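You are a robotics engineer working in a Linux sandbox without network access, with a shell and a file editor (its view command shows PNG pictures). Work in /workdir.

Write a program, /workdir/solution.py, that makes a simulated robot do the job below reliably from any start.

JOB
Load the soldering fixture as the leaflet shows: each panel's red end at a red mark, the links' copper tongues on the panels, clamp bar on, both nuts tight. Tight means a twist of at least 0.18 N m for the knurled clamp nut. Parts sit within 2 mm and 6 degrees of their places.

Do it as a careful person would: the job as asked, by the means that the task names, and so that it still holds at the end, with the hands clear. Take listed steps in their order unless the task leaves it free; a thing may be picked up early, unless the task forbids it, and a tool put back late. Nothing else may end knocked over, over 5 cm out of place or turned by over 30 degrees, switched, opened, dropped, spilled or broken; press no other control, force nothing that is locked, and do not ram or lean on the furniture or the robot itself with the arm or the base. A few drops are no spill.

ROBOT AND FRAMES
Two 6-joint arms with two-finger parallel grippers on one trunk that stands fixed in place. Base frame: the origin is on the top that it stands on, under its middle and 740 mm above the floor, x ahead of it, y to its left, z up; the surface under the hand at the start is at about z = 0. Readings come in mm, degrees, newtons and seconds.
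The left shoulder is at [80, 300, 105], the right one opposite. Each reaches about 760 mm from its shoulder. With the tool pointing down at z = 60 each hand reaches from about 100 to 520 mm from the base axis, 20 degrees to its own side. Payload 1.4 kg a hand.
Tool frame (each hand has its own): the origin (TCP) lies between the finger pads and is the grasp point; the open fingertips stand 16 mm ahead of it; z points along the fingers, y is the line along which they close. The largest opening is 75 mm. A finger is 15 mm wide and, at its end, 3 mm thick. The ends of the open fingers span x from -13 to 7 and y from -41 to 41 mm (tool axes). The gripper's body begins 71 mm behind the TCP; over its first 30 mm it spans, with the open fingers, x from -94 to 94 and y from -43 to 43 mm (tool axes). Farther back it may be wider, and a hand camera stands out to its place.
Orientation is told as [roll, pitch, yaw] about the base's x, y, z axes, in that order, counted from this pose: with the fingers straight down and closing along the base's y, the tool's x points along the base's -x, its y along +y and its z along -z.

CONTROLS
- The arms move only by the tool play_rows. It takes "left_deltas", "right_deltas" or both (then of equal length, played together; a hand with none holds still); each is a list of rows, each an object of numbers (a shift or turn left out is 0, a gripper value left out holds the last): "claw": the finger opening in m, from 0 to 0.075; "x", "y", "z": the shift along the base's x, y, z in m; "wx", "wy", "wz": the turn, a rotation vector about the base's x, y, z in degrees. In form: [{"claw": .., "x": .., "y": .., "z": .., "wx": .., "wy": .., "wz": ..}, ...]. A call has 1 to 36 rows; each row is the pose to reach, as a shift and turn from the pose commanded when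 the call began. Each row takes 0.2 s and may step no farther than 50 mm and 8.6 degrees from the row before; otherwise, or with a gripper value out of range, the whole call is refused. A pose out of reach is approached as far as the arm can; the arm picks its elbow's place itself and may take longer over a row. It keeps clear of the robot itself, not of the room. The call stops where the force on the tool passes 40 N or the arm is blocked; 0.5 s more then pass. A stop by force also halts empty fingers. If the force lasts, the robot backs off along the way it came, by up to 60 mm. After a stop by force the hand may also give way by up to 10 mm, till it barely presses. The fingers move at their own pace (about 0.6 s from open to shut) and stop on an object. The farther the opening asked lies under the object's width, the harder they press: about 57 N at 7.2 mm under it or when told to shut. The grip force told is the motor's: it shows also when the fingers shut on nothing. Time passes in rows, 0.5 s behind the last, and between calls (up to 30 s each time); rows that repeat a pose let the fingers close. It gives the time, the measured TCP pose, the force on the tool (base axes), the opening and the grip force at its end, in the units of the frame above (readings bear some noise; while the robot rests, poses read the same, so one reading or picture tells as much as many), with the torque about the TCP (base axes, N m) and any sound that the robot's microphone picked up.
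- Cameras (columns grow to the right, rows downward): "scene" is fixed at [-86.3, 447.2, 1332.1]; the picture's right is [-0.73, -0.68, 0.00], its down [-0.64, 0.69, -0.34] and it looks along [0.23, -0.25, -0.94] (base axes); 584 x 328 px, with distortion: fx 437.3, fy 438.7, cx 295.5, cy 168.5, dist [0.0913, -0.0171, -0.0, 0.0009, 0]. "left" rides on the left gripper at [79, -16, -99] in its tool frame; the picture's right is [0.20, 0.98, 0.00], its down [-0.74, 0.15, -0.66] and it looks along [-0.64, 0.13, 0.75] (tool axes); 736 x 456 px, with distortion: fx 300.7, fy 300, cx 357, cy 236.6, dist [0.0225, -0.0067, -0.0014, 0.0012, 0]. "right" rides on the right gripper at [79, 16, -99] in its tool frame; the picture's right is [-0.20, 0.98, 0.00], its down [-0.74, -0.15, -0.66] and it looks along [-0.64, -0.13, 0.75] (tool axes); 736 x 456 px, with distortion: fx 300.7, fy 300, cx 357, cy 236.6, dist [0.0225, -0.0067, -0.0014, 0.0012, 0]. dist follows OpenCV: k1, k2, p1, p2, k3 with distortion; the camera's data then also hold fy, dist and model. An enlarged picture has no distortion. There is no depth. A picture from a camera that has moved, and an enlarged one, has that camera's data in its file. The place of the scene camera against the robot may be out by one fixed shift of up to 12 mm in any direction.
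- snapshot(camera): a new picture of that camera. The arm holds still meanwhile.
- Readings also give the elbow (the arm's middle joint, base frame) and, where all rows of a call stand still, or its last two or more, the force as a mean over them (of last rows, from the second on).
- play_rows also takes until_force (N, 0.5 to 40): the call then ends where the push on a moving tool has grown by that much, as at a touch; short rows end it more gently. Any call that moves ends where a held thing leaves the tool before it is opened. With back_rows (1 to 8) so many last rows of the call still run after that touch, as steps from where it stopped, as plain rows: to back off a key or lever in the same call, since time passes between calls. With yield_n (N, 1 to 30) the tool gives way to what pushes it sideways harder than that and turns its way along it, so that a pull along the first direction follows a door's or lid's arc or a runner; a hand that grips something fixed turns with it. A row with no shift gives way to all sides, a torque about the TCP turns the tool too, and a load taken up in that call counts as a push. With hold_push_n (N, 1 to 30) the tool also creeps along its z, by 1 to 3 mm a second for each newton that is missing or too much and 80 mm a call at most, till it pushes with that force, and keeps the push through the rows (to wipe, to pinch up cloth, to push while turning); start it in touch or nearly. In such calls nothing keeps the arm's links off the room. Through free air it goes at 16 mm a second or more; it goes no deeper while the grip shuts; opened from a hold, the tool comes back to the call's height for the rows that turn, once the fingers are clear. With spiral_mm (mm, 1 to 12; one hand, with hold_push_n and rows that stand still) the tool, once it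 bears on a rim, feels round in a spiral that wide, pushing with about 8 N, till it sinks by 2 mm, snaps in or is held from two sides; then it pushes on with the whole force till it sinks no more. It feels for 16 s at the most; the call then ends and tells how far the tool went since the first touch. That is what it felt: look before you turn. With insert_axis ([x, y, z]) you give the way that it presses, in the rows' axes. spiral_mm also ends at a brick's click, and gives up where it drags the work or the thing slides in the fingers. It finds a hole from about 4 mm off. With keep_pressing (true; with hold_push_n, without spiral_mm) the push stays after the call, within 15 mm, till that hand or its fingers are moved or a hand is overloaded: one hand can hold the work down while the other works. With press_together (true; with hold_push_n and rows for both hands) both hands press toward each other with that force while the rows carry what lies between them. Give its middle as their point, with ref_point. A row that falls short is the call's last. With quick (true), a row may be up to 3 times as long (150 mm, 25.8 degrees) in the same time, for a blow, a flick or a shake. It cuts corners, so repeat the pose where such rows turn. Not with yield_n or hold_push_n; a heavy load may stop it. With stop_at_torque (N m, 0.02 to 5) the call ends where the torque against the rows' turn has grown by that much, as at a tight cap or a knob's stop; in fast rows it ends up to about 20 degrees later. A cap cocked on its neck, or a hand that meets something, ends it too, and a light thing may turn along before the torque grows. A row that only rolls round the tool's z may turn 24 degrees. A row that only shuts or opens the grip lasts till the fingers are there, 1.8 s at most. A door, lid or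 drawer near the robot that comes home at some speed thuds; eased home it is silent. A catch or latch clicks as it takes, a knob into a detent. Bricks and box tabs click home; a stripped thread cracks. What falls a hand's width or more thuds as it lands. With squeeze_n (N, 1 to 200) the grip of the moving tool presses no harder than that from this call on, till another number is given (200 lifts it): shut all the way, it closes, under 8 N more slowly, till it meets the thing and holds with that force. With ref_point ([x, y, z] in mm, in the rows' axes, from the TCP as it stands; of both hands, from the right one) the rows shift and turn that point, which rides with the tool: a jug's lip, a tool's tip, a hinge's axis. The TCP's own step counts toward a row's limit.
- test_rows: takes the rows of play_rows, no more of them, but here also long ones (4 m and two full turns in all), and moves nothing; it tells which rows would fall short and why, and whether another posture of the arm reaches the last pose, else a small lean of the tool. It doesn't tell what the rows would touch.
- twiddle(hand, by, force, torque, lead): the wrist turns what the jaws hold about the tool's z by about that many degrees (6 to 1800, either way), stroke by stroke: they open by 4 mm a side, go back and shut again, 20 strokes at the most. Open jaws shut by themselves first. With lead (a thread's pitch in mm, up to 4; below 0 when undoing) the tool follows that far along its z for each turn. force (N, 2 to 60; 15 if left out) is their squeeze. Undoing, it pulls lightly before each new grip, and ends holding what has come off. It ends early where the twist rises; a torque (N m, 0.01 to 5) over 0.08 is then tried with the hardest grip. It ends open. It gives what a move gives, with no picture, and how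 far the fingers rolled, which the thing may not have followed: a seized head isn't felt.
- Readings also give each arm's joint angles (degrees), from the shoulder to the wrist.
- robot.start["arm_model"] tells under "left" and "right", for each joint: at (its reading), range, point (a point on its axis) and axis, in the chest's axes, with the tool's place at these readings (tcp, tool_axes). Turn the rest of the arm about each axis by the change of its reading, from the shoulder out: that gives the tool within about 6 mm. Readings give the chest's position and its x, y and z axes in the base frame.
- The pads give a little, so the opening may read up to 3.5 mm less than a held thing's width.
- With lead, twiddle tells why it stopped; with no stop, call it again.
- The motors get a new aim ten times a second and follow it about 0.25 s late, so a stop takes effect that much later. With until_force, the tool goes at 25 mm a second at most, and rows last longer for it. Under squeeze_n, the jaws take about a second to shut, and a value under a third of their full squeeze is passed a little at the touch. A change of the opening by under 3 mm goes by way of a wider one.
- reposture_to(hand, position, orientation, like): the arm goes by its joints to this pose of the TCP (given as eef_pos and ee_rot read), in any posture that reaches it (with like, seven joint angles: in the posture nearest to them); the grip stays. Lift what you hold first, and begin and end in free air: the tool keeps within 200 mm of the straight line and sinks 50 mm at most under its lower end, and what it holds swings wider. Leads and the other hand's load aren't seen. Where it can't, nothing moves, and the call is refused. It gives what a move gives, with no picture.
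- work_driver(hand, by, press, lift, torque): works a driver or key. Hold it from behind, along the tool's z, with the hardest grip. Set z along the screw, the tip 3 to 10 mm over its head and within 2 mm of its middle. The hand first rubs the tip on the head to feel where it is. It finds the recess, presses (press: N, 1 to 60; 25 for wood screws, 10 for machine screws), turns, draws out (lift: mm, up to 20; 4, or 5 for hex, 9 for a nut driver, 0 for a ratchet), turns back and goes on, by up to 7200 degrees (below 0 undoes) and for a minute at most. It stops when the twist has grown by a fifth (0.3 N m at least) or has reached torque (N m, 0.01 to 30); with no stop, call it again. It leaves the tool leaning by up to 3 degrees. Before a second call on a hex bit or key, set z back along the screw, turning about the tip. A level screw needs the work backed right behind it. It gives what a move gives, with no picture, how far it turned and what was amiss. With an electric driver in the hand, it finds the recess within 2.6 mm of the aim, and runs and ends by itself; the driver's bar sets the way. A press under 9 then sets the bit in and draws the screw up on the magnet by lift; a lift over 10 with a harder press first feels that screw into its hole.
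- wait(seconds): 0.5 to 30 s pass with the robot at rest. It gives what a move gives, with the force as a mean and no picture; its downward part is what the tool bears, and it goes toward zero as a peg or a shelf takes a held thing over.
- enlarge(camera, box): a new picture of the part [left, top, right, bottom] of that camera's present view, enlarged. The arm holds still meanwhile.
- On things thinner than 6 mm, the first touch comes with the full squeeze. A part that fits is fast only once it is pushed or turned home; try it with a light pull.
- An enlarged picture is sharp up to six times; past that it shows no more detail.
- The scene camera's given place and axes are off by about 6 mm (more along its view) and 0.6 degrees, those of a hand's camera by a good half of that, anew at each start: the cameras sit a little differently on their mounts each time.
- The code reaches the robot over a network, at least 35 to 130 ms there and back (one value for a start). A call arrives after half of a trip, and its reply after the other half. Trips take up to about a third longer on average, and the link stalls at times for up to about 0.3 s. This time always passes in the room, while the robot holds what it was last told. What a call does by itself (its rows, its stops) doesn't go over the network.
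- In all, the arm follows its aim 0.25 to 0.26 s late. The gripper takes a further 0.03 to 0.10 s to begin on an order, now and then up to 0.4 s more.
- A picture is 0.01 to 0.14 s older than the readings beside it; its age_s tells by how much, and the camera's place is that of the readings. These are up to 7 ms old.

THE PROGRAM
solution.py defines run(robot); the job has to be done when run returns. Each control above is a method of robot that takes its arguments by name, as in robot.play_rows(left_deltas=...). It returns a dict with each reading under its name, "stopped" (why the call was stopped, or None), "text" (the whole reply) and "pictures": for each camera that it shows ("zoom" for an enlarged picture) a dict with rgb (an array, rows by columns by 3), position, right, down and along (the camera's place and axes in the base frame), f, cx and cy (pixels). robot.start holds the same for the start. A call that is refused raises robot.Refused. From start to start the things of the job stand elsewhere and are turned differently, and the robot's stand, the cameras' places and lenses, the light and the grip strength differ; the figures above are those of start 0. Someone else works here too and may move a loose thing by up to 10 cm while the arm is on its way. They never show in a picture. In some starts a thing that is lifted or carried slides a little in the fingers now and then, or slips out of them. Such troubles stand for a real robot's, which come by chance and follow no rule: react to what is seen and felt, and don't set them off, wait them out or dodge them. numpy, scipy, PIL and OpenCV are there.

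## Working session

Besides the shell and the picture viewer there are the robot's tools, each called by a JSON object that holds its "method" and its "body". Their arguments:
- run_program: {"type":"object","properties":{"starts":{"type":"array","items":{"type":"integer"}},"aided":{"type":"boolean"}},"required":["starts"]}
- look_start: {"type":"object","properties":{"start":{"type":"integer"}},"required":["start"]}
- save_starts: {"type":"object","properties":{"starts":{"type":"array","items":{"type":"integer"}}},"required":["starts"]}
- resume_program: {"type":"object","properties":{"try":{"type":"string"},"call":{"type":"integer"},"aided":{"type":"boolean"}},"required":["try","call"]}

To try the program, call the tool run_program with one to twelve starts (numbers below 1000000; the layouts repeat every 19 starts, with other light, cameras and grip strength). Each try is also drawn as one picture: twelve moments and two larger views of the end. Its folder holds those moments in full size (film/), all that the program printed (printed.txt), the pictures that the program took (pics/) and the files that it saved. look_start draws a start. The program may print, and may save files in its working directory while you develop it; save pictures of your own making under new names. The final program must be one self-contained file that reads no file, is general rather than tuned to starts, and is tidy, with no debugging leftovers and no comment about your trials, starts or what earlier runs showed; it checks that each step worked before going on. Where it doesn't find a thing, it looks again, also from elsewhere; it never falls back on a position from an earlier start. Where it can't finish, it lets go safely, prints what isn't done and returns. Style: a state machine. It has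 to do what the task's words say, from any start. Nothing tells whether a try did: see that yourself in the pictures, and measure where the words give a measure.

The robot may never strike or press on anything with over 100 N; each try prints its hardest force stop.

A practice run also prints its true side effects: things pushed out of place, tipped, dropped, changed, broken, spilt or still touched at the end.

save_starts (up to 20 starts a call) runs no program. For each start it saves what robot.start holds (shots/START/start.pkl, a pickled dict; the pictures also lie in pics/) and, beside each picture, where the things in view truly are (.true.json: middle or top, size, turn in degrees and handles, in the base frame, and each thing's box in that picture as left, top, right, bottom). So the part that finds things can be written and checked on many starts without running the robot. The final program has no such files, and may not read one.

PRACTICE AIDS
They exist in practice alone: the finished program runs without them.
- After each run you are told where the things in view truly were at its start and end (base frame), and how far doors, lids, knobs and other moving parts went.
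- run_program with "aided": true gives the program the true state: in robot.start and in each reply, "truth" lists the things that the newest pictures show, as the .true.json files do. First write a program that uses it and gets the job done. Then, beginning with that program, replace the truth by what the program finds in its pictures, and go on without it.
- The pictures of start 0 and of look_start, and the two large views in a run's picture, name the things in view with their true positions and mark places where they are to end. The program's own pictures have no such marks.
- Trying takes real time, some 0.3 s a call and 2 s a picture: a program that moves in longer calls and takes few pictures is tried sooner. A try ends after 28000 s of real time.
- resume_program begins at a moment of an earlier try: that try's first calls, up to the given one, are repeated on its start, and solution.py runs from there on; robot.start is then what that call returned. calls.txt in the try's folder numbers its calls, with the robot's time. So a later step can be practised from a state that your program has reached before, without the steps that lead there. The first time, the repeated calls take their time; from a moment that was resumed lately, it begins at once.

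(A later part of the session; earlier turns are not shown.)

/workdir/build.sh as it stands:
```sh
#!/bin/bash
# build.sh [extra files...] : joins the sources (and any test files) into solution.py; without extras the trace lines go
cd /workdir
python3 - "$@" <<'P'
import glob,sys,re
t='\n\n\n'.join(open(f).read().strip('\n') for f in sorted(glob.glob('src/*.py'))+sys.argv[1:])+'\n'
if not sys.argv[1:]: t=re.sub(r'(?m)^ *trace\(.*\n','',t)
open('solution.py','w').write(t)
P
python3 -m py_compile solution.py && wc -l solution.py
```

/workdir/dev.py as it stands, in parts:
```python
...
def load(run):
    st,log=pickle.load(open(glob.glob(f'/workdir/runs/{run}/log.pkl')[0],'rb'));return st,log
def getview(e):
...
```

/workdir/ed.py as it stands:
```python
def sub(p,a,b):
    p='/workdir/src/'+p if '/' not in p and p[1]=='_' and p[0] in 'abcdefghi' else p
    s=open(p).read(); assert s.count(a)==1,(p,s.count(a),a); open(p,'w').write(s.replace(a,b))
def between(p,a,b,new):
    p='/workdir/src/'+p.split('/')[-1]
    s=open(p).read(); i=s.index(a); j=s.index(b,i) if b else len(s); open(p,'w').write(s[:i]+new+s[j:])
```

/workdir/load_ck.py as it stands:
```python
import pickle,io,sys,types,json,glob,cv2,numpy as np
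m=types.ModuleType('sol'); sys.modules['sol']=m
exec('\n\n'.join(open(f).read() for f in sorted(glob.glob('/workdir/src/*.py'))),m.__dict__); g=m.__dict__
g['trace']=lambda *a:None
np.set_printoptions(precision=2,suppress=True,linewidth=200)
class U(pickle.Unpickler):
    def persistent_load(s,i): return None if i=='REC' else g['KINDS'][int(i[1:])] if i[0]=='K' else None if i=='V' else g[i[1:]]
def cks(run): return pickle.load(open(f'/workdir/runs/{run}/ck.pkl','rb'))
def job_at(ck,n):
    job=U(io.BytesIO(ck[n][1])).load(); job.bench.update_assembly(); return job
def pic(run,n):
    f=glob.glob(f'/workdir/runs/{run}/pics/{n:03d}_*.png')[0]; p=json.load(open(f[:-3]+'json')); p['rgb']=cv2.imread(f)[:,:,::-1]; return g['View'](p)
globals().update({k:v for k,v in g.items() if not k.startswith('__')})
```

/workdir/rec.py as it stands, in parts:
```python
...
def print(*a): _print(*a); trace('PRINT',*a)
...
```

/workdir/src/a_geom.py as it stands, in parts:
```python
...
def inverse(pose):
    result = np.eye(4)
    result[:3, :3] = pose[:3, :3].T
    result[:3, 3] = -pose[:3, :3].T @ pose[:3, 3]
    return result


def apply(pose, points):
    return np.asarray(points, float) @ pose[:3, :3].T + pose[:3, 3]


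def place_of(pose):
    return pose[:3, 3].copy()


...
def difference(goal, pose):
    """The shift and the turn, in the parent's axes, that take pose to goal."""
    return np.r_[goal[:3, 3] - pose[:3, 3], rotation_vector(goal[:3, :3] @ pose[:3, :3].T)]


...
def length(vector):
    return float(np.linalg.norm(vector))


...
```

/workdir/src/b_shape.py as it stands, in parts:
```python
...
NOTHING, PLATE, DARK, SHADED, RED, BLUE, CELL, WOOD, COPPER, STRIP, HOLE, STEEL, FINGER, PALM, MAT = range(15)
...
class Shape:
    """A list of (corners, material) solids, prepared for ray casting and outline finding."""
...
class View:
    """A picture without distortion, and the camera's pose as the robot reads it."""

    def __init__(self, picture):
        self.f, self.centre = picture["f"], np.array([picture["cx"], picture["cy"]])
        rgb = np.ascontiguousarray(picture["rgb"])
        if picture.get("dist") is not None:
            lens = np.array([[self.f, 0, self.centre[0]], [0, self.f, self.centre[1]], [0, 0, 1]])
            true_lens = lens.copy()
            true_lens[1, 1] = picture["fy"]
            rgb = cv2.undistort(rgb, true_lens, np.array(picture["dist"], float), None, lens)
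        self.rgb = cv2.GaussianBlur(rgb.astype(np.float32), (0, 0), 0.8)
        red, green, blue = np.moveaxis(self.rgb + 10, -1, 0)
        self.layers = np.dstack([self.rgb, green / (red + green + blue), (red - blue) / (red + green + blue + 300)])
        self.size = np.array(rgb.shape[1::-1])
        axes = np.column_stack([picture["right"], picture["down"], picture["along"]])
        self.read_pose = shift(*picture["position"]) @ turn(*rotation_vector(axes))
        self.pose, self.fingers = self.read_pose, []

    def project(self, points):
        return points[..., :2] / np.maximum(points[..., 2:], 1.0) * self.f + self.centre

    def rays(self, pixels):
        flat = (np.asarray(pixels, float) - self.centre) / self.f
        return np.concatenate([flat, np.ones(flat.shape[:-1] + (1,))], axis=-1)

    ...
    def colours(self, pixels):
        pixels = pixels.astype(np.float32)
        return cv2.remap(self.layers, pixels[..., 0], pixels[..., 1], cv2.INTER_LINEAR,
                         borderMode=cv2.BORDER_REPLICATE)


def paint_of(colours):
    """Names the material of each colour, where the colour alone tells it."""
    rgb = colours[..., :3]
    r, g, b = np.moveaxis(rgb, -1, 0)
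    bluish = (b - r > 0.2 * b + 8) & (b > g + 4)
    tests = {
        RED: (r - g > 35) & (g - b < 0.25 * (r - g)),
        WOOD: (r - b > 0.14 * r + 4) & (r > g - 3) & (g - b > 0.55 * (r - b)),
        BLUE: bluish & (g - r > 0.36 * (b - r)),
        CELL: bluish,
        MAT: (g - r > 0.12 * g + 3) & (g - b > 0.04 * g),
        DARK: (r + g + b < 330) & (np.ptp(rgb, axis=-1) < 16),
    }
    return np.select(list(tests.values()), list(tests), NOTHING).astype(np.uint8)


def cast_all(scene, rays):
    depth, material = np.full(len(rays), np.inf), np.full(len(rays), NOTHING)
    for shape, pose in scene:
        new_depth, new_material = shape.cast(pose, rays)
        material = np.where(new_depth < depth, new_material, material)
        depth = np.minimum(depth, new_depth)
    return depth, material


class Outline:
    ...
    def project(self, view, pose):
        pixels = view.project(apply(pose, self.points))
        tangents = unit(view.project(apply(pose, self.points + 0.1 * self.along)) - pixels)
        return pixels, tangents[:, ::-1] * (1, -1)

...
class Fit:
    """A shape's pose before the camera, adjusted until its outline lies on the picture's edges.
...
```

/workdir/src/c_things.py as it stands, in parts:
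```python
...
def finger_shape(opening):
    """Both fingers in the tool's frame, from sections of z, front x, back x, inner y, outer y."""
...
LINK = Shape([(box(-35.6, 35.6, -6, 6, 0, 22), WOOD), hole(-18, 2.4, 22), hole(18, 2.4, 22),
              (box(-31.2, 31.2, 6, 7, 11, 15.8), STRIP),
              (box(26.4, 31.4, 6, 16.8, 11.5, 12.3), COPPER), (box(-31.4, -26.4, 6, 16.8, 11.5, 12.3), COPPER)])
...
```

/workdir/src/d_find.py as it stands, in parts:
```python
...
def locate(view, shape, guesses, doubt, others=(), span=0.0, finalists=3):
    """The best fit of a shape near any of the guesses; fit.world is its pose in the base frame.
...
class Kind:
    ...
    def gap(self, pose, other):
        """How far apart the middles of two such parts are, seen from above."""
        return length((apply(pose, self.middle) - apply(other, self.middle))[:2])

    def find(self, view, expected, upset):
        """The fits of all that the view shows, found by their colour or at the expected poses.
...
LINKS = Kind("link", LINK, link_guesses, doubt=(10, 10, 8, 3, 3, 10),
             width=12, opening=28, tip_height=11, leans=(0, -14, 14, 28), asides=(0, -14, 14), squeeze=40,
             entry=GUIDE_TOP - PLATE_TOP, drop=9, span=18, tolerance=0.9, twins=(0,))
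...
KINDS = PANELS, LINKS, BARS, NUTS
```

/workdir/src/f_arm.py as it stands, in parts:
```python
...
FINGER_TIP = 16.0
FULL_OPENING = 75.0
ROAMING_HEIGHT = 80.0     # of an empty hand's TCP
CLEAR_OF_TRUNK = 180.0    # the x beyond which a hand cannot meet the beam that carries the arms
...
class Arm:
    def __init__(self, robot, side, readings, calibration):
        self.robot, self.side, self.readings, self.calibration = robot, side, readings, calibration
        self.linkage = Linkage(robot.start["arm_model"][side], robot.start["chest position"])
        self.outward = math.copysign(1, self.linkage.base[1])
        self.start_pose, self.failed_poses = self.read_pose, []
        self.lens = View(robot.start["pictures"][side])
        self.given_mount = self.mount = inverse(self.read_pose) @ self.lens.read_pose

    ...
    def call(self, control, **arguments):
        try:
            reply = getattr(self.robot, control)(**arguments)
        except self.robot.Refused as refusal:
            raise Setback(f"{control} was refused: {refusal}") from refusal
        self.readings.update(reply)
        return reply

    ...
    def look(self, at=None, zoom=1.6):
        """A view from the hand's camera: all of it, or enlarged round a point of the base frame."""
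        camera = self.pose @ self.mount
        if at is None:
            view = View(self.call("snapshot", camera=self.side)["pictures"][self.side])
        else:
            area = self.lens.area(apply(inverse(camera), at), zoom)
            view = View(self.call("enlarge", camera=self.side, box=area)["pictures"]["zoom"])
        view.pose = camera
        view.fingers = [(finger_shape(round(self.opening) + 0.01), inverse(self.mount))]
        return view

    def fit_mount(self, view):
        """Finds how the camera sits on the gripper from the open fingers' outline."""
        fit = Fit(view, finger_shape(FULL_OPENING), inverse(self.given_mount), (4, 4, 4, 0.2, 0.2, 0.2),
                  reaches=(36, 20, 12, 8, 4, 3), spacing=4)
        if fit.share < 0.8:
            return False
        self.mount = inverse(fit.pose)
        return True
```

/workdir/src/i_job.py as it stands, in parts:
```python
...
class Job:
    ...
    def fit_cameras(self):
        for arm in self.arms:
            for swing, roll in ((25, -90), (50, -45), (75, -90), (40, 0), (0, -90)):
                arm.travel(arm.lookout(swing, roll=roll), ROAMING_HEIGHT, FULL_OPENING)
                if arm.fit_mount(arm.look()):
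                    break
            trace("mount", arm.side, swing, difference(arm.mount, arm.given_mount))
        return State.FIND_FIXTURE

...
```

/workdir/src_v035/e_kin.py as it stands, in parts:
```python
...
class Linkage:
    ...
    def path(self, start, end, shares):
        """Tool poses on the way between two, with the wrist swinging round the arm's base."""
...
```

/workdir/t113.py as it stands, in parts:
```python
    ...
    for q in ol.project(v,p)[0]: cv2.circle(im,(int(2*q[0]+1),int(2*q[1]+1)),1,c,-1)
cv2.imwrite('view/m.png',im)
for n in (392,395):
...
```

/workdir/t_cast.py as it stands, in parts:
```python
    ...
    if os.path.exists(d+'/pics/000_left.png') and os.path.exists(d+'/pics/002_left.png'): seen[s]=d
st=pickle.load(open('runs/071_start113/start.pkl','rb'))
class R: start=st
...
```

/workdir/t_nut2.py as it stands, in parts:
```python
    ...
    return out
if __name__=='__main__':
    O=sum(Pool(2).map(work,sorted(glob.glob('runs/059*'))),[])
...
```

```bash
cd /workdir && python3 - <<'P'
from ed import *
sub('src/b_shape.py','''    """A picture without distortion, and the camera's pose as the robot reads it."""

    def __init__(self, picture):''','''    """A picture without distortion or colour cast, and the camera's pose as the robot reads it."""

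    def __init__(self, picture, white_balance=(1, 1, 1)):''')
sub('src/b_shape.py','''cv2.GaussianBlur(rgb.astype(np.float32), (0, 0), 0.8)''','''cv2.GaussianBlur(np.minimum(rgb * np.float32(white_balance), 255), (0, 0), 0.8)''')
sub('src/f_arm.py','''FULL_OPENING = 75.0
''','''FINGER_COLOUR = (0.96, 1.0, 0.968)     # red, green and blue, in proportion
FULL_OPENING = 75.0
''')
sub('src/f_arm.py','''        self.lens = View(robot.start["pictures"][side])
''','''        self.lens, self.white_balance = View(robot.start["pictures"][side]), np.ones(3)
''')
sub('src/f_arm.py','''            view = View(self.call("snapshot", camera=self.side)["pictures"][self.side])
''','''            picture = self.call("snapshot", camera=self.side)["pictures"][self.side]
''')
sub('src/f_arm.py','''            view = View(self.call("enlarge", camera=self.side, box=area)["pictures"]["zoom"])
''','''            picture = self.call("enlarge", camera=self.side, box=area)["pictures"]["zoom"]
        view = View(picture, self.white_balance)
''')
between('src/f_arm.py','    def fit_mount',None,'''    def fit_camera(self, view):
        """Finds how the camera sits on the gripper, and its colour cast, from the open fingers."""
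        fingers = finger_shape(FULL_OPENING)
        fit = Fit(view, fingers, inverse(self.given_mount), (4, 4, 4, 0.2, 0.2, 0.2),
                  reaches=(36, 20, 12, 8, 4, 3), spacing=4)
        if fit.share < 0.8:
            return False
        self.mount = inverse(fit.pose)
        pixels = np.moveaxis(np.mgrid[0:view.size[0]:4, 0:view.size[1]:4], 0, -1)
        material = fingers.cast(fit.pose, view.rays(pixels.reshape(-1, 2)))[1].reshape(pixels.shape[:2])
        on_fingers = cv2.erode((material == FINGER).astype(np.uint8), np.ones((5, 5), np.uint8)) > 0
        cast = view.colours(pixels)[on_fingers, :3].mean(axis=0) / self.white_balance / FINGER_COLOUR
        self.white_balance = cast[1] / cast
        return True
''')
sub('src/i_job.py','arm.fit_mount(','arm.fit_camera(')
P
cat > t_wb.py <<'P'
from load_ck import *
import collections,multiprocessing
def dec(p):
    p=dict(p); p['rgb']=cv2.imdecode(p['rgb'],1); return p
def sh(s): return g[s] if isinstance(s,str) else Shape(s)
def one(run):
    st,log=pickle.load(open(f'runs/{run}/log.pkl','rb'))
    class R: start=st
    arms={s:Arm(R,s,st,None) for s in('left','right')}; ok={}; res=collections.defaultdict(list); finds=np.zeros((4,2),int)
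    for e in log:
        if 'side' not in e[1]: continue
        a=arms[e[1]['side']]; p=dec(e[3]['pictures'].get('zoom') or e[3]['pictures'][a.side])
        if not ok.get(a.side): ok[a.side]=a.fit_camera(View(p)); continue
        vs=[View(p),View(p,a.white_balance)]
        for v in vs: v.pose=e[1]['pose']; v.fingers=[(finger_shape(round(e[1]['opening'])+.01),inverse(e[1]['mount']))]
        if e[0]=='snapshot':
            for i,k in enumerate(KINDS): finds[i]+=[len(k.find(v,[],False)) for v in vs]
        for tag,pose,args,vp in e[4]:
            if args is None or 'seen' in tag: continue
            r=[]
            for v in vs:
                v.pose=vp; f=locate(v,sh(args[0]),args[1],args[2],[(sh(s),q) for s,q in args[3]],*args[4],**args[5]); r.append(f)
            if all(r): res[tag.split()[0]].append((r[0].share,r[1].share,length(difference(r[0].world,r[1].world)[:3])))
    return run+' '+' '.join(str(a.white_balance[::2]) for a in arms.values())+' finds '+str(finds.tolist())+'\n   '+' '.join('%s %.2f/%.2f>%.2f/%.2f d%.1f'%(k[:4],np.mean(v,0)[0],np.min(v,0)[0],np.mean(v,0)[1],np.min(v,0)[1],np.max(v,0)[2]) for k,v in res.items())
if __name__=='__main__':
    runs=[sorted(glob.glob(f'runs/*_start{s}/log.pkl'),key=lambda f:-__import__('os').path.getsize(f))[0].split('/')[1] for s in (40,111,95,35,48,37,76,86)]
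    with multiprocessing.Pool(4) as P:
        for r in P.imap(one,runs): print(r)
P
nproc; time OMP_NUM_THREADS=1 python3 t_wb.py; python3 - <<'P'
from load_ck import *
st=pickle.load(open('runs/071_start113/start.pkl','rb'))
class R: start=st
a=Arm(R,'right',st,None); print(a.fit_camera(pic('073_start140',5)),a.white_balance)
for n in (30,47,55,312,327,333):
    f=glob.glob(f'runs/073_start140/pics/{n:03d}_*.png')[0]; p=json.load(open(f[:-3]+'json')); p['rgb']=cv2.imread(f)[:,:,::-1]
    for wb in ((1,1,1),a.white_balance):
        v=View(p,wb); v.fingers=[(finger_shape(75.01),inverse(a.mount))]; print(n,[(place_of(f.world).round()[:2].tolist(),round(float(f.share),2)) for f in LINKS.find(v,[],False)])
P
```

```text
2
Still running in the background as job /tmp/bash_jobs.1000/dc5841a2aa93 (pid 15564).
```

```bash
cat /tmp/bash_jobs.1000/dc5841a2aa93/stdout /tmp/bash_jobs.1000/dc5841a2aa93/stderr; ps aux | grep t_wb | head -6 | cut -c1-110
```

```text
2
agent    15682  0.0  0.0   4320  2680 ?        S    08:20   0:00 grep t_wb
```

```bash
cd /workdir && kill -- -$(cat /tmp/bash_jobs.1000/dc5841a2aa93/pid); sleep 1; export OMP_NUM_THREADS=1; time python3 - <<'P'
from load_ck import *
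st=pickle.load(open('runs/071_start113/start.pkl','rb'))
class R: start=st
a=Arm(R,'right',st,None); print(a.fit_camera(pic('073_start140',5)),a.white_balance)
for n in (30,47,55,312,327,333):
    f=glob.glob(f'runs/073_start140/pics/{n:03d}_*.png')[0]; p=json.load(open(f[:-3]+'json')); p['rgb']=cv2.imread(f)[:,:,::-1]
    for wb in ((1,1,1),a.white_balance):
        v=View(p,wb); v.fingers=[(finger_shape(75.01),inverse(a.mount))]; print(n,[(place_of(f.world).round()[:2].tolist(),round(float(f.share),2)) for f in LINKS.find(v,[],False)])
P
python3 - <<'P'
s=open('t_wb.py').read()
s=s.replace("        vs=[View(p)","        res['n'].append(0)\n        if len(res['n'])%5: continue\n        vs=[View(p)").replace("    return run+","    del res['n']\n    return run+")
s=s[:s.index('    with multi')]+'    for r in runs: print(one(r),flush=True)\n'
open('t_wb.py','w').write(s.replace('(40,111,95,35,48,37,76,86)','(40,35,111,48,95,37)'))
P
timeout 300 python3 t_wb.py
```

```text
True [1.24 1.   0.9 ]
30 []
30 [([291.0, -318.0], 1.0), ([149.0, -525.0], 1.0), ([232.0, -402.0], 0.98), ([291.0, -450.0], 0.98)]
47 [([300.0, -456.0], 0.95)]
47 [([300.0, -456.0], 0.97), ([159.0, -531.0], 0.99)]
55 [([295.0, -460.0], 0.91)]
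55 [([295.0, -460.0], 0.95), ([155.0, -533.0], 0.99), ([238.0, -412.0], 0.97)]
312 []
312 [([149.0, -525.0], 1.0)]
327 []
327 [([159.0, -530.0], 0.99)]
333 []
333 [([155.0, -533.0], 0.99)]
039_start40 [1.1  0.91] [1.04 0.93] finds [[13, 12], [5, 4], [2, 2], [3, 3]]
   cali 0.98/0.98>0.98/0.98 d0.0 fixt 0.89/0.78>0.89/0.78 d0.1 held 0.96/0.90>0.96/0.90 d0.1 veri 0.98/0.96>0.97/0.94 d0.1 preg 0.99/0.96>0.99/0.98 d0.7 insp 0.92/0.85>0.92/0.85 d0.1 bar 0.87/0.84>0.88/0.85 d0.4 nut 0.99/0.98>0.99/0.98 d0.0
051_start35 [0.95 1.02] [0.88 1.09] finds [[6, 6], [5, 6], [3, 3], [3, 3]]
   cali 0.97/0.97>0.97/0.97 d0.0 fixt 0.90/0.80>0.91/0.81 d0.1 held 0.96/0.93>0.96/0.93 d0.1 preg 0.95/0.92>0.90/0.79 d0.3 veri 0.96/0.96>0.97/0.95 d0.1 bar 0.94/0.94>0.93/0.93 d0.2 nut 0.99/0.97>0.99/0.97 d0.0 insp 0.94/0.81>0.95/0.83 d0.1
069_start111 [1.03 0.96] [1.07 0.96] finds [[6, 6], [3, 3], [1, 1], [2, 2]]
   cali 0.97/0.97>0.97/0.97 d0.0 preg 0.99/0.96>0.99/0.96 d0.2 fixt 0.87/0.78>0.86/0.77 d0.4 held 0.94/0.89>0.93/0.86 d0.2 veri 0.98/0.96>0.99/0.99 d0.1 bar 0.94/0.94>0.94/0.94 d0.0 nut 0.99/0.98>0.99/0.98 d0.0
053_start48 [0.97 1.  ] [0.91 1.07] finds [[10, 10], [5, 3], [2, 2], [3, 3]]
   cali 0.98/0.98>0.98/0.98 d0.0 fixt 0.88/0.75>0.88/0.74 d0.2 veri 0.99/0.98>0.99/0.98 d0.0 held 0.98/0.95>0.99/0.95 d0.1 insp 0.91/0.84>0.91/0.84 d0.1 bar 0.93/0.92>0.93/0.92 d0.1 preg 0.98/0.98>0.98/0.98 d0.0 nut 0.98/0.95>0.98/0.95 d0.0
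068_start95 [1.08 0.95] [1.07 0.93] finds [[6, 6], [3, 4], [3, 3], [2, 2]]
   cali 0.99/0.99>0.99/0.99 d0.0 fixt 0.90/0.81>0.89/0.80 d0.1 held 0.98/0.90>0.98/0.89 d0.2 preg 0.99/0.98>0.99/0.98 d0.3 veri 1.00/0.99>1.00/0.99 d0.0 bar 0.75/0.32>0.74/0.32 d0.1 nut 0.97/0.95>0.97/0.95 d0.0
052_start37 [0.91 1.07] [0.94 1.06] finds [[14, 14], [5, 4], [3, 3], [2, 2]]
   cali 0.99/0.99>0.99/0.99 d0.0 fixt 0.90/0.81>0.90/0.81 d0.1 held 0.97/0.91>0.97/0.90 d0.1 preg 0.99/0.98>0.97/0.93 d0.3 insp 0.97/0.90>0.97/0.90 d0.1 bar 0.87/0.81>0.87/0.81 d0.2 veri 1.00/1.00>1.00/1.00 d0.2 nut 0.99/0.97>0.99/0.97 d0.0
real	0m3.040s
user	0m2.280s
sys	0m0.155s
```

```bash
cd /workdir && cat > t_wood.py <<'P'
from load_ck import *
from t_wb import dec
views=[];cols=[]
runs=['039_start40','053_start48','052_start37']+[d.split('/')[1] for d in sorted(glob.glob('runs/06[89]_*'))][::2]
for run in runs:
    st,log=pickle.load(open(f'runs/{run}/log.pkl','rb'))
    class R: start=st
    arms={s:Arm(R,s,st,None) for s in('left','right')}; ok={}; n=0
    for i,e in enumerate(log):
        if 'side' not in e[1] or e[0]!='snapshot' or e[1]['side']=='left': continue
        a=arms['right']; p=dec(e[3]['pictures'][a.side])
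        if not ok.get(a.side): ok[a.side]=a.fit_camera(View(p)); continue
        n+=1
        if n>14: break
        views.append((run,i,e[3]['pictures'][a.side],a.white_balance,e[1]))
        v=View(p,a.white_balance)
        for tag,pose,args,vp in e[4]:
            if 'seen link' in tag:
                c=v.project(apply(pose,LINK.corners)); lo=np.maximum(c.min(0),0).astype(int); hi=np.minimum(c.max(0),v.size-1).astype(int)
                px=np.moveaxis(np.mgrid[lo[0]:hi[0],lo[1]:hi[1]],0,-1); mat=cast_all([(LINK,pose),(finger_shape(75.01),inverse(e[1]['mount']))],v.rays(px.reshape(-1,2)))[1].reshape(px.shape[:2])
                k=cv2.erode((mat==WOOD).astype(np.uint8),np.ones((5,5),np.uint8))>0; cols.append(v.colours(px)[k,:3])
pickle.dump(views,open('/tmp/views.pkl','wb'))
c=np.vstack(cols); r,gg,b=c.T
print(len(cols),'r/g',np.percentile(r/gg,[1,5,25,50,95]),'(r-b-4)/r',np.percentile((r-b-4)/r,[1,5,25,50,95]),'(g-b)/g',np.percentile((gg-b)/gg,[1,5,25,50,95]))
print('share ok per link',np.percentile([np.mean(paint_of(x)==WOOD) for x in cols if len(x)],[1,5,10,25,50]))
P
time OMP_NUM_THREADS=1 python3 t_wood.py; grep -n "def patch_outlines" -A14 src/d_find.py | cut -d- -f2-
```

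```text
204 r/g [nan nan nan nan nan] (r-b-4)/r [0.04 0.19 0.25 0.27 0.31] (g-b)/g [nan nan nan nan nan]
share ok per link [0.41 0.82 0.94 1.   1.  ]
43:def patch_outlines(view, material, height):
    """The outlines of the patches of a material's colour in the work area, as they would lie at that height."""
    mask = (view.paint == material).astype(np.uint8)
    gap = max(3, round(view.f / 70))
    mask = cv2.morphologyEx(mask, cv2.MORPH_CLOSE, np.ones((gap, gap), np.uint8))
    mask = cv2.morphologyEx(mask, cv2.MORPH_OPEN, np.ones((2, 2), np.uint8))
    for contour in cv2.findContours(mask, cv2.RETR_EXTERNAL, cv2.CHAIN_APPROX_SIMPLE)[0]:
        points = view.ground(contour[:, 0], height)[:, :2].astype(np.float32)
        middle = cv2.minAreaRect(points)[0]
        if cv2.contourArea(contour) > 20 and np.all((WORK_AREA[0] < middle) & (middle < WORK_AREA[1])):
            yield points


def rectangle_round(points):
    (x, y), (long, short), yaw = cv2.minAreaRect(points)/workdir/t_wood.py:24: RuntimeWarning: invalid value encountered in divide
  print(len(cols),'r/g',np.percentile(r/gg,[1,5,25,50,95]),'(r-b-4)/r',np.percentile((r-b-4)/r,[1,5,25,50,95]),'(g-b)/g',np.percentile((gg-b)/gg,[1,5,25,50,95]))
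/workdir/t_wood.py:24: RuntimeWarning: divide by zero encountered in divide
  print(len(cols),'r/g',np.percentile(r/gg,[1,5,25,50,95]),'(r-b-4)/r',np.percentile((r-b-4)/r,[1,5,25,50,95]),'(g-b)/g',np.percentile((gg-b)/gg,[1,5,25,50,95]))

real	0m19.245s
user	0m8.045s
sys	0m1.682s
```

```bash
cd /workdir && cat > t_wood2.py <<'P'
from load_ck import *
from t_wb import dec
import inspect
src=open('src/b_shape.py').read(); fn=src[src.index('def paint_of'):src.index('def cast_all')]
old='(r - b > 0.14 * r + 4) & (r > g - 3)'
variants=[('raw',old),('wb',old),('wb2','(r - b > 0.11 * r + 4) & (r > 0.94 * g - 3)')]
views=pickle.load(open('/tmp/views.pkl','rb')); tot=np.zeros(3,int); diff=[]
for run,i,p,wb,e in views:
    p=dec(p); r=[]
    for name,t in variants:
        exec(fn.replace(old,t),g)
        v=View(p,(1,1,1) if name=='raw' else wb); v.pose=e['pose']; v.fingers=[(finger_shape(75.01),inverse(e['mount']))]
        r.append(LINKS.find(v,[],False))
    n=[len(x) for x in r]; tot+=n
    if len(set(n))>1: diff.append((run[9:],i,n))
print(len(views),tot); print(diff)
P
time OMP_NUM_THREADS=1 timeout 500 python3 t_wood2.py
```

```text
200 [211 202 202]
[('40', 27, [4, 3, 4]), ('48', 11, [1, 1, 2]), ('48', 27, [2, 1, 1]), ('48', 29, [0, 1, 0]), ('48', 31, [4, 3, 3]), ('48', 36, [3, 2, 2]), ('48', 288, [1, 0, 0]), ('37', 37, [4, 2, 2]), ('37', 167, [2, 1, 1]), ('37', 195, [2, 1, 1]), ('84', 27, [1, 2, 2]), ('84', 182, [1, 0, 0]), ('86', 11, [2, 1, 1]), ('86', 15, [1, 0, 0]), ('90', 29, [2, 2, 1]), ('94', 23, [5, 4, 4]), ('119', 21, [0, 1, 1]), ('119', 236, [2, 3, 3])]
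real	3m41.906s
user	1m45.695s
sys	0m2.982s
```

```bash
cd /workdir && cat > t_wood3.py <<'P'
from load_ck import *
from t_wb import dec
views=pickle.load(open('/tmp/views.pkl','rb')); ims=[]
for run,i,p,wb,e in views:
    if (run[9:],i) not in [('37',37),('37',167),('48',31),('48',36),('86',11),('48',27),('84',182),('86',15)]: continue
    p=dec(p); vs=[View(p),View(p,wb)]
    for v in vs: v.pose=e['pose']; v.fingers=[(finger_shape(75.01),inverse(e['mount']))]
    a,b=(LINKS.find(v,[],False) for v in vs)
    for f in a:
        if all(LINKS.gap(f.world,h.world)>10 for h in b):
            h=locate(vs[1],LINK,[f.world],LINKS.doubt)
            print(run,i,place_of(f.world).round(),'raw %.2f %d %.0f'%(f.share,f.count,f.merit),'wb %.2f %d %.0f'%(h.share,h.count,h.merit),f.spread[:2],h.spread[:2])
            c=vs[0].pixels(place_of(f.world)+(0,0,11))
            crop=lambda x: cv2.resize(cv2.getRectSubPix(x.astype(np.uint8),(110,110),tuple(c)),(180,180))
            ims.append(np.vstack([crop(vs[1].rgb[:,:,::-1])]+[crop(np.dstack([255*(v.paint==WOOD)]*3)) for v in vs]))
cv2.imwrite('view/m.png',np.hstack(ims))
P
OMP_NUM_THREADS=1 python3 t_wood3.py
```

```text
053_start48 27 [ 209. -600.    9.] raw 0.88 28 19 wb 0.84 27 17 [6.99 1.36] [7.02 1.4 ]
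053_start48 31 [ 207. -604.    8.] raw 0.87 72 48 wb 0.79 66 30 [2.83 0.95] [3.07 1.03]
053_start48 36 [ 207. -605.   10.] raw 0.86 42 27 wb 0.75 36 12 [1.06 1.06] [1.12 1.09]
052_start37 37 [ 307. -257.    2.] raw 0.81 60 31 wb 0.70 51 7 [4.31 1.56] [4.06 1.47]
052_start37 37 [ 254. -243.    1.] raw 0.94 30 26 wb 0.85 29 19 [4.77 1.18] [4.77 1.24]
052_start37 167 [ 256. -247.    5.] raw 0.77 73 28 wb 0.72 68 16 [0.6  0.34] [0.64 0.39]
068_start84 182 [ 206. -452.    5.] raw 0.97 28 25 wb 0.96 23 20 [3.52 0.5 ] [4.04 0.43]
068_start86 15 [ 279. -504.    7.] raw 0.94 49 36 wb 0.98 53 51 [3.59 2.28] [3.42 2.35]
```

View /workdir/view/m.png

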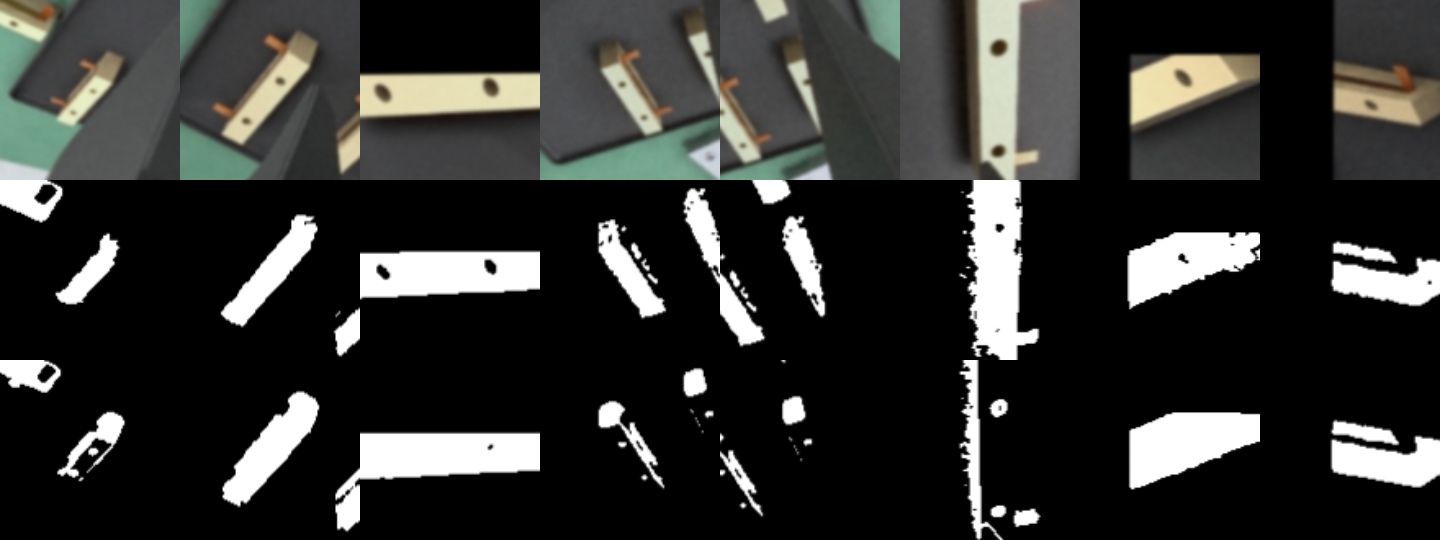

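```bash
cd /workdir && cat > t_wood2.py <<'P'
from load_ck import *
from t_wb import dec
src=open('src/b_shape.py').read(); fn=src[src.index('def paint_of'):src.index('def cast_all')]
old='(r - b > 0.14 * r + 4) & (r > g - 3)'
variants=[('raw',None,old),('wb',0,old),('wb3',0.025,old),('wb5',0.05,old)]
views=pickle.load(open('/tmp/views.pkl','rb'))[::2]; tot=np.zeros((4,4),int); mer=np.zeros((4,4))
for run,i,p,wb,e in views:
    p=dec(p)
    for j,(name,w,t) in enumerate(variants):
        v=View(p,(1,1,1) if name=='raw' else wb*(1+w,1,1-w)); v.pose=e['pose']; v.fingers=[(finger_shape(75.01),inverse(e['mount']))]
        for k,kind in enumerate(KINDS):
            f=kind.find(v,[],False); tot[j,k]+=len(f); mer[j,k]+=sum(x.merit for x in f)
print(len(views)); print(tot); print(mer.round())
P
time OMP_NUM_THREADS=1 timeout 570 python3 t_wood2.py
```

```text
100
[[100 128  36  72]
 [101 120  35  72]
 [100 124  34  72]
 [100 126  36  72]]
[[ 6685. 10685.  3644.  2949.]
 [ 6743. 10312.  3779.  2940.]
 [ 6640. 10556.  3733.  2935.]
 [ 6366. 10717.  3878.  2933.]]
real	4m27.266s
user	3m34.250s
sys	0m2.103s
```

```bash
cd /workdir && python3 - <<'P'
from ed import *
sub('src/f_arm.py','FINGER_COLOUR = (0.96, 1.0, 0.968)     # red, green and blue, in proportion','FINGER_COLOUR = (0.985, 1.0, 0.945)     # red, green and blue in proportion, once a picture is balanced')
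import glob,cv2,numpy as np,json
fs=sorted(glob.glob('runs/073_start134/pics/*.png'),key=lambda f:int(f.split('/')[-1].split('_')[0]))
runs=[];cur=[]
for f in fs:
    if 'zoom' in f: cur.append(f)
    else: runs.append(cur); cur=[]
best=[r for r in runs if len(r)>22]
print([(r[0].split('/')[-1],len(r)) for r in best])
r=best[0]; print([json.load(open(f[:-3]+'json'))['position'] for f in r[2:26]])
ims=[cv2.resize(cv2.imread(f),(640,396)) for f in (r[1],r[6],r[7],r[12])]
cv2.imwrite('view/m.png',np.vstack([np.hstack(ims[i:i+2]) for i in (0,2)]))
P
```

```text
[('403_zoom.png', 39)]
[[242.2, -196.6, 153.7], [241.2, -196.9, 147.9], [242.1, -198.6, 148.6], [242.5, -199.3, 146.6], [242.3, -198.7, 146.4], [241.3, -197.2, 150.0], [242.2, -197.2, 149.1], [243.4, -198.5, 149.4], [242.5, -198.4, 146.4], [242.5, -198.4, 146.4], [241.9, -196.8, 149.1], [242.6, -198.4, 149.6], [243.4, -200.0, 149.8], [243.6, -198.6, 149.6], [242.6, -197.0, 148.6], [241.6, -198.3, 139.7], [241.9, -197.6, 132.0], [242.6, -200.5, 134.5], [242.5, -200.0, 134.6], [241.6, -200.0, 134.4], [241.6, -202.3, 135.9], [243.5, -203.8, 155.5], [241.0, -203.5, 161.8], [241.4, -202.7, 156.7]]
```

View /workdir/view/m.png

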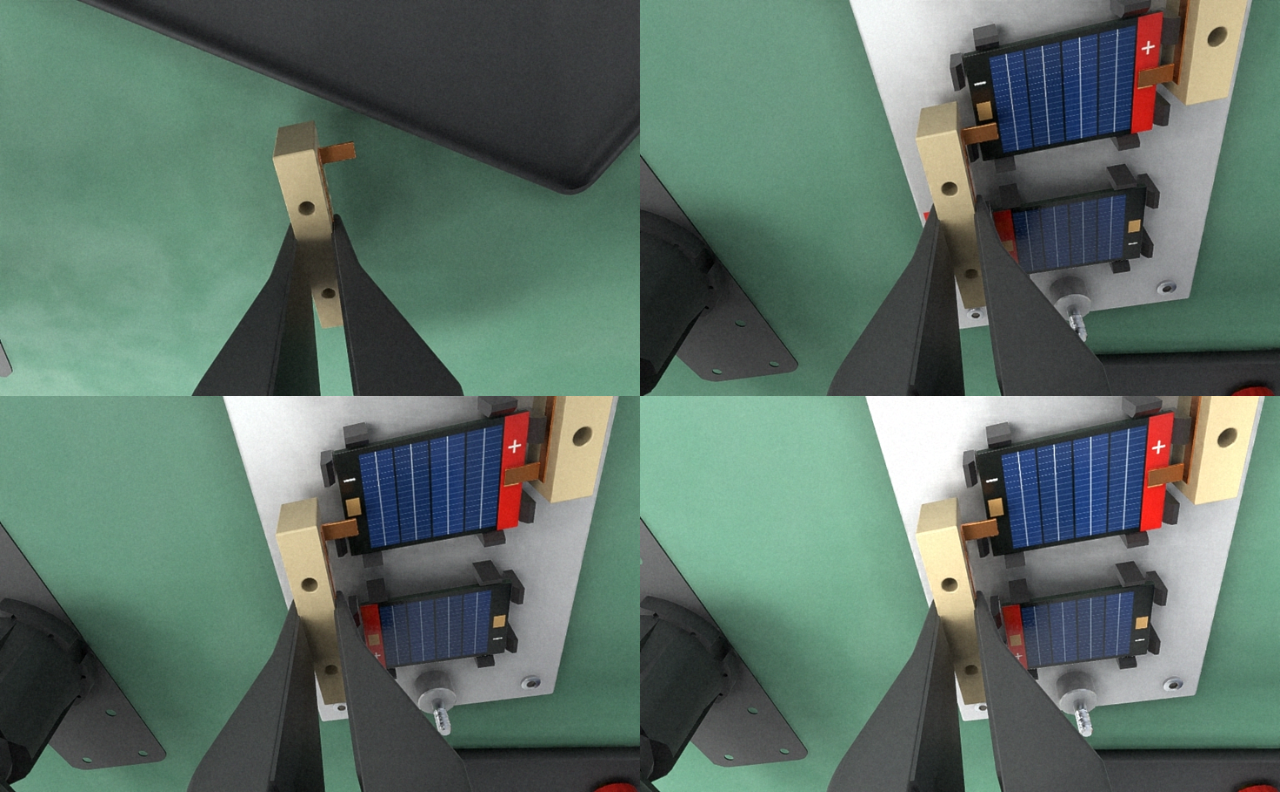

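```bash
cd /workdir && ./build.sh && grep -c "trace\|pickle\|CFG\|fit_mount" solution.py; awk 'length>120' solution.py | wc -l; cp solution.py final_074.py; rm -rf src_bak_074; cp -r src src_bak_074
```

```text
2123 solution.py
0
0
```

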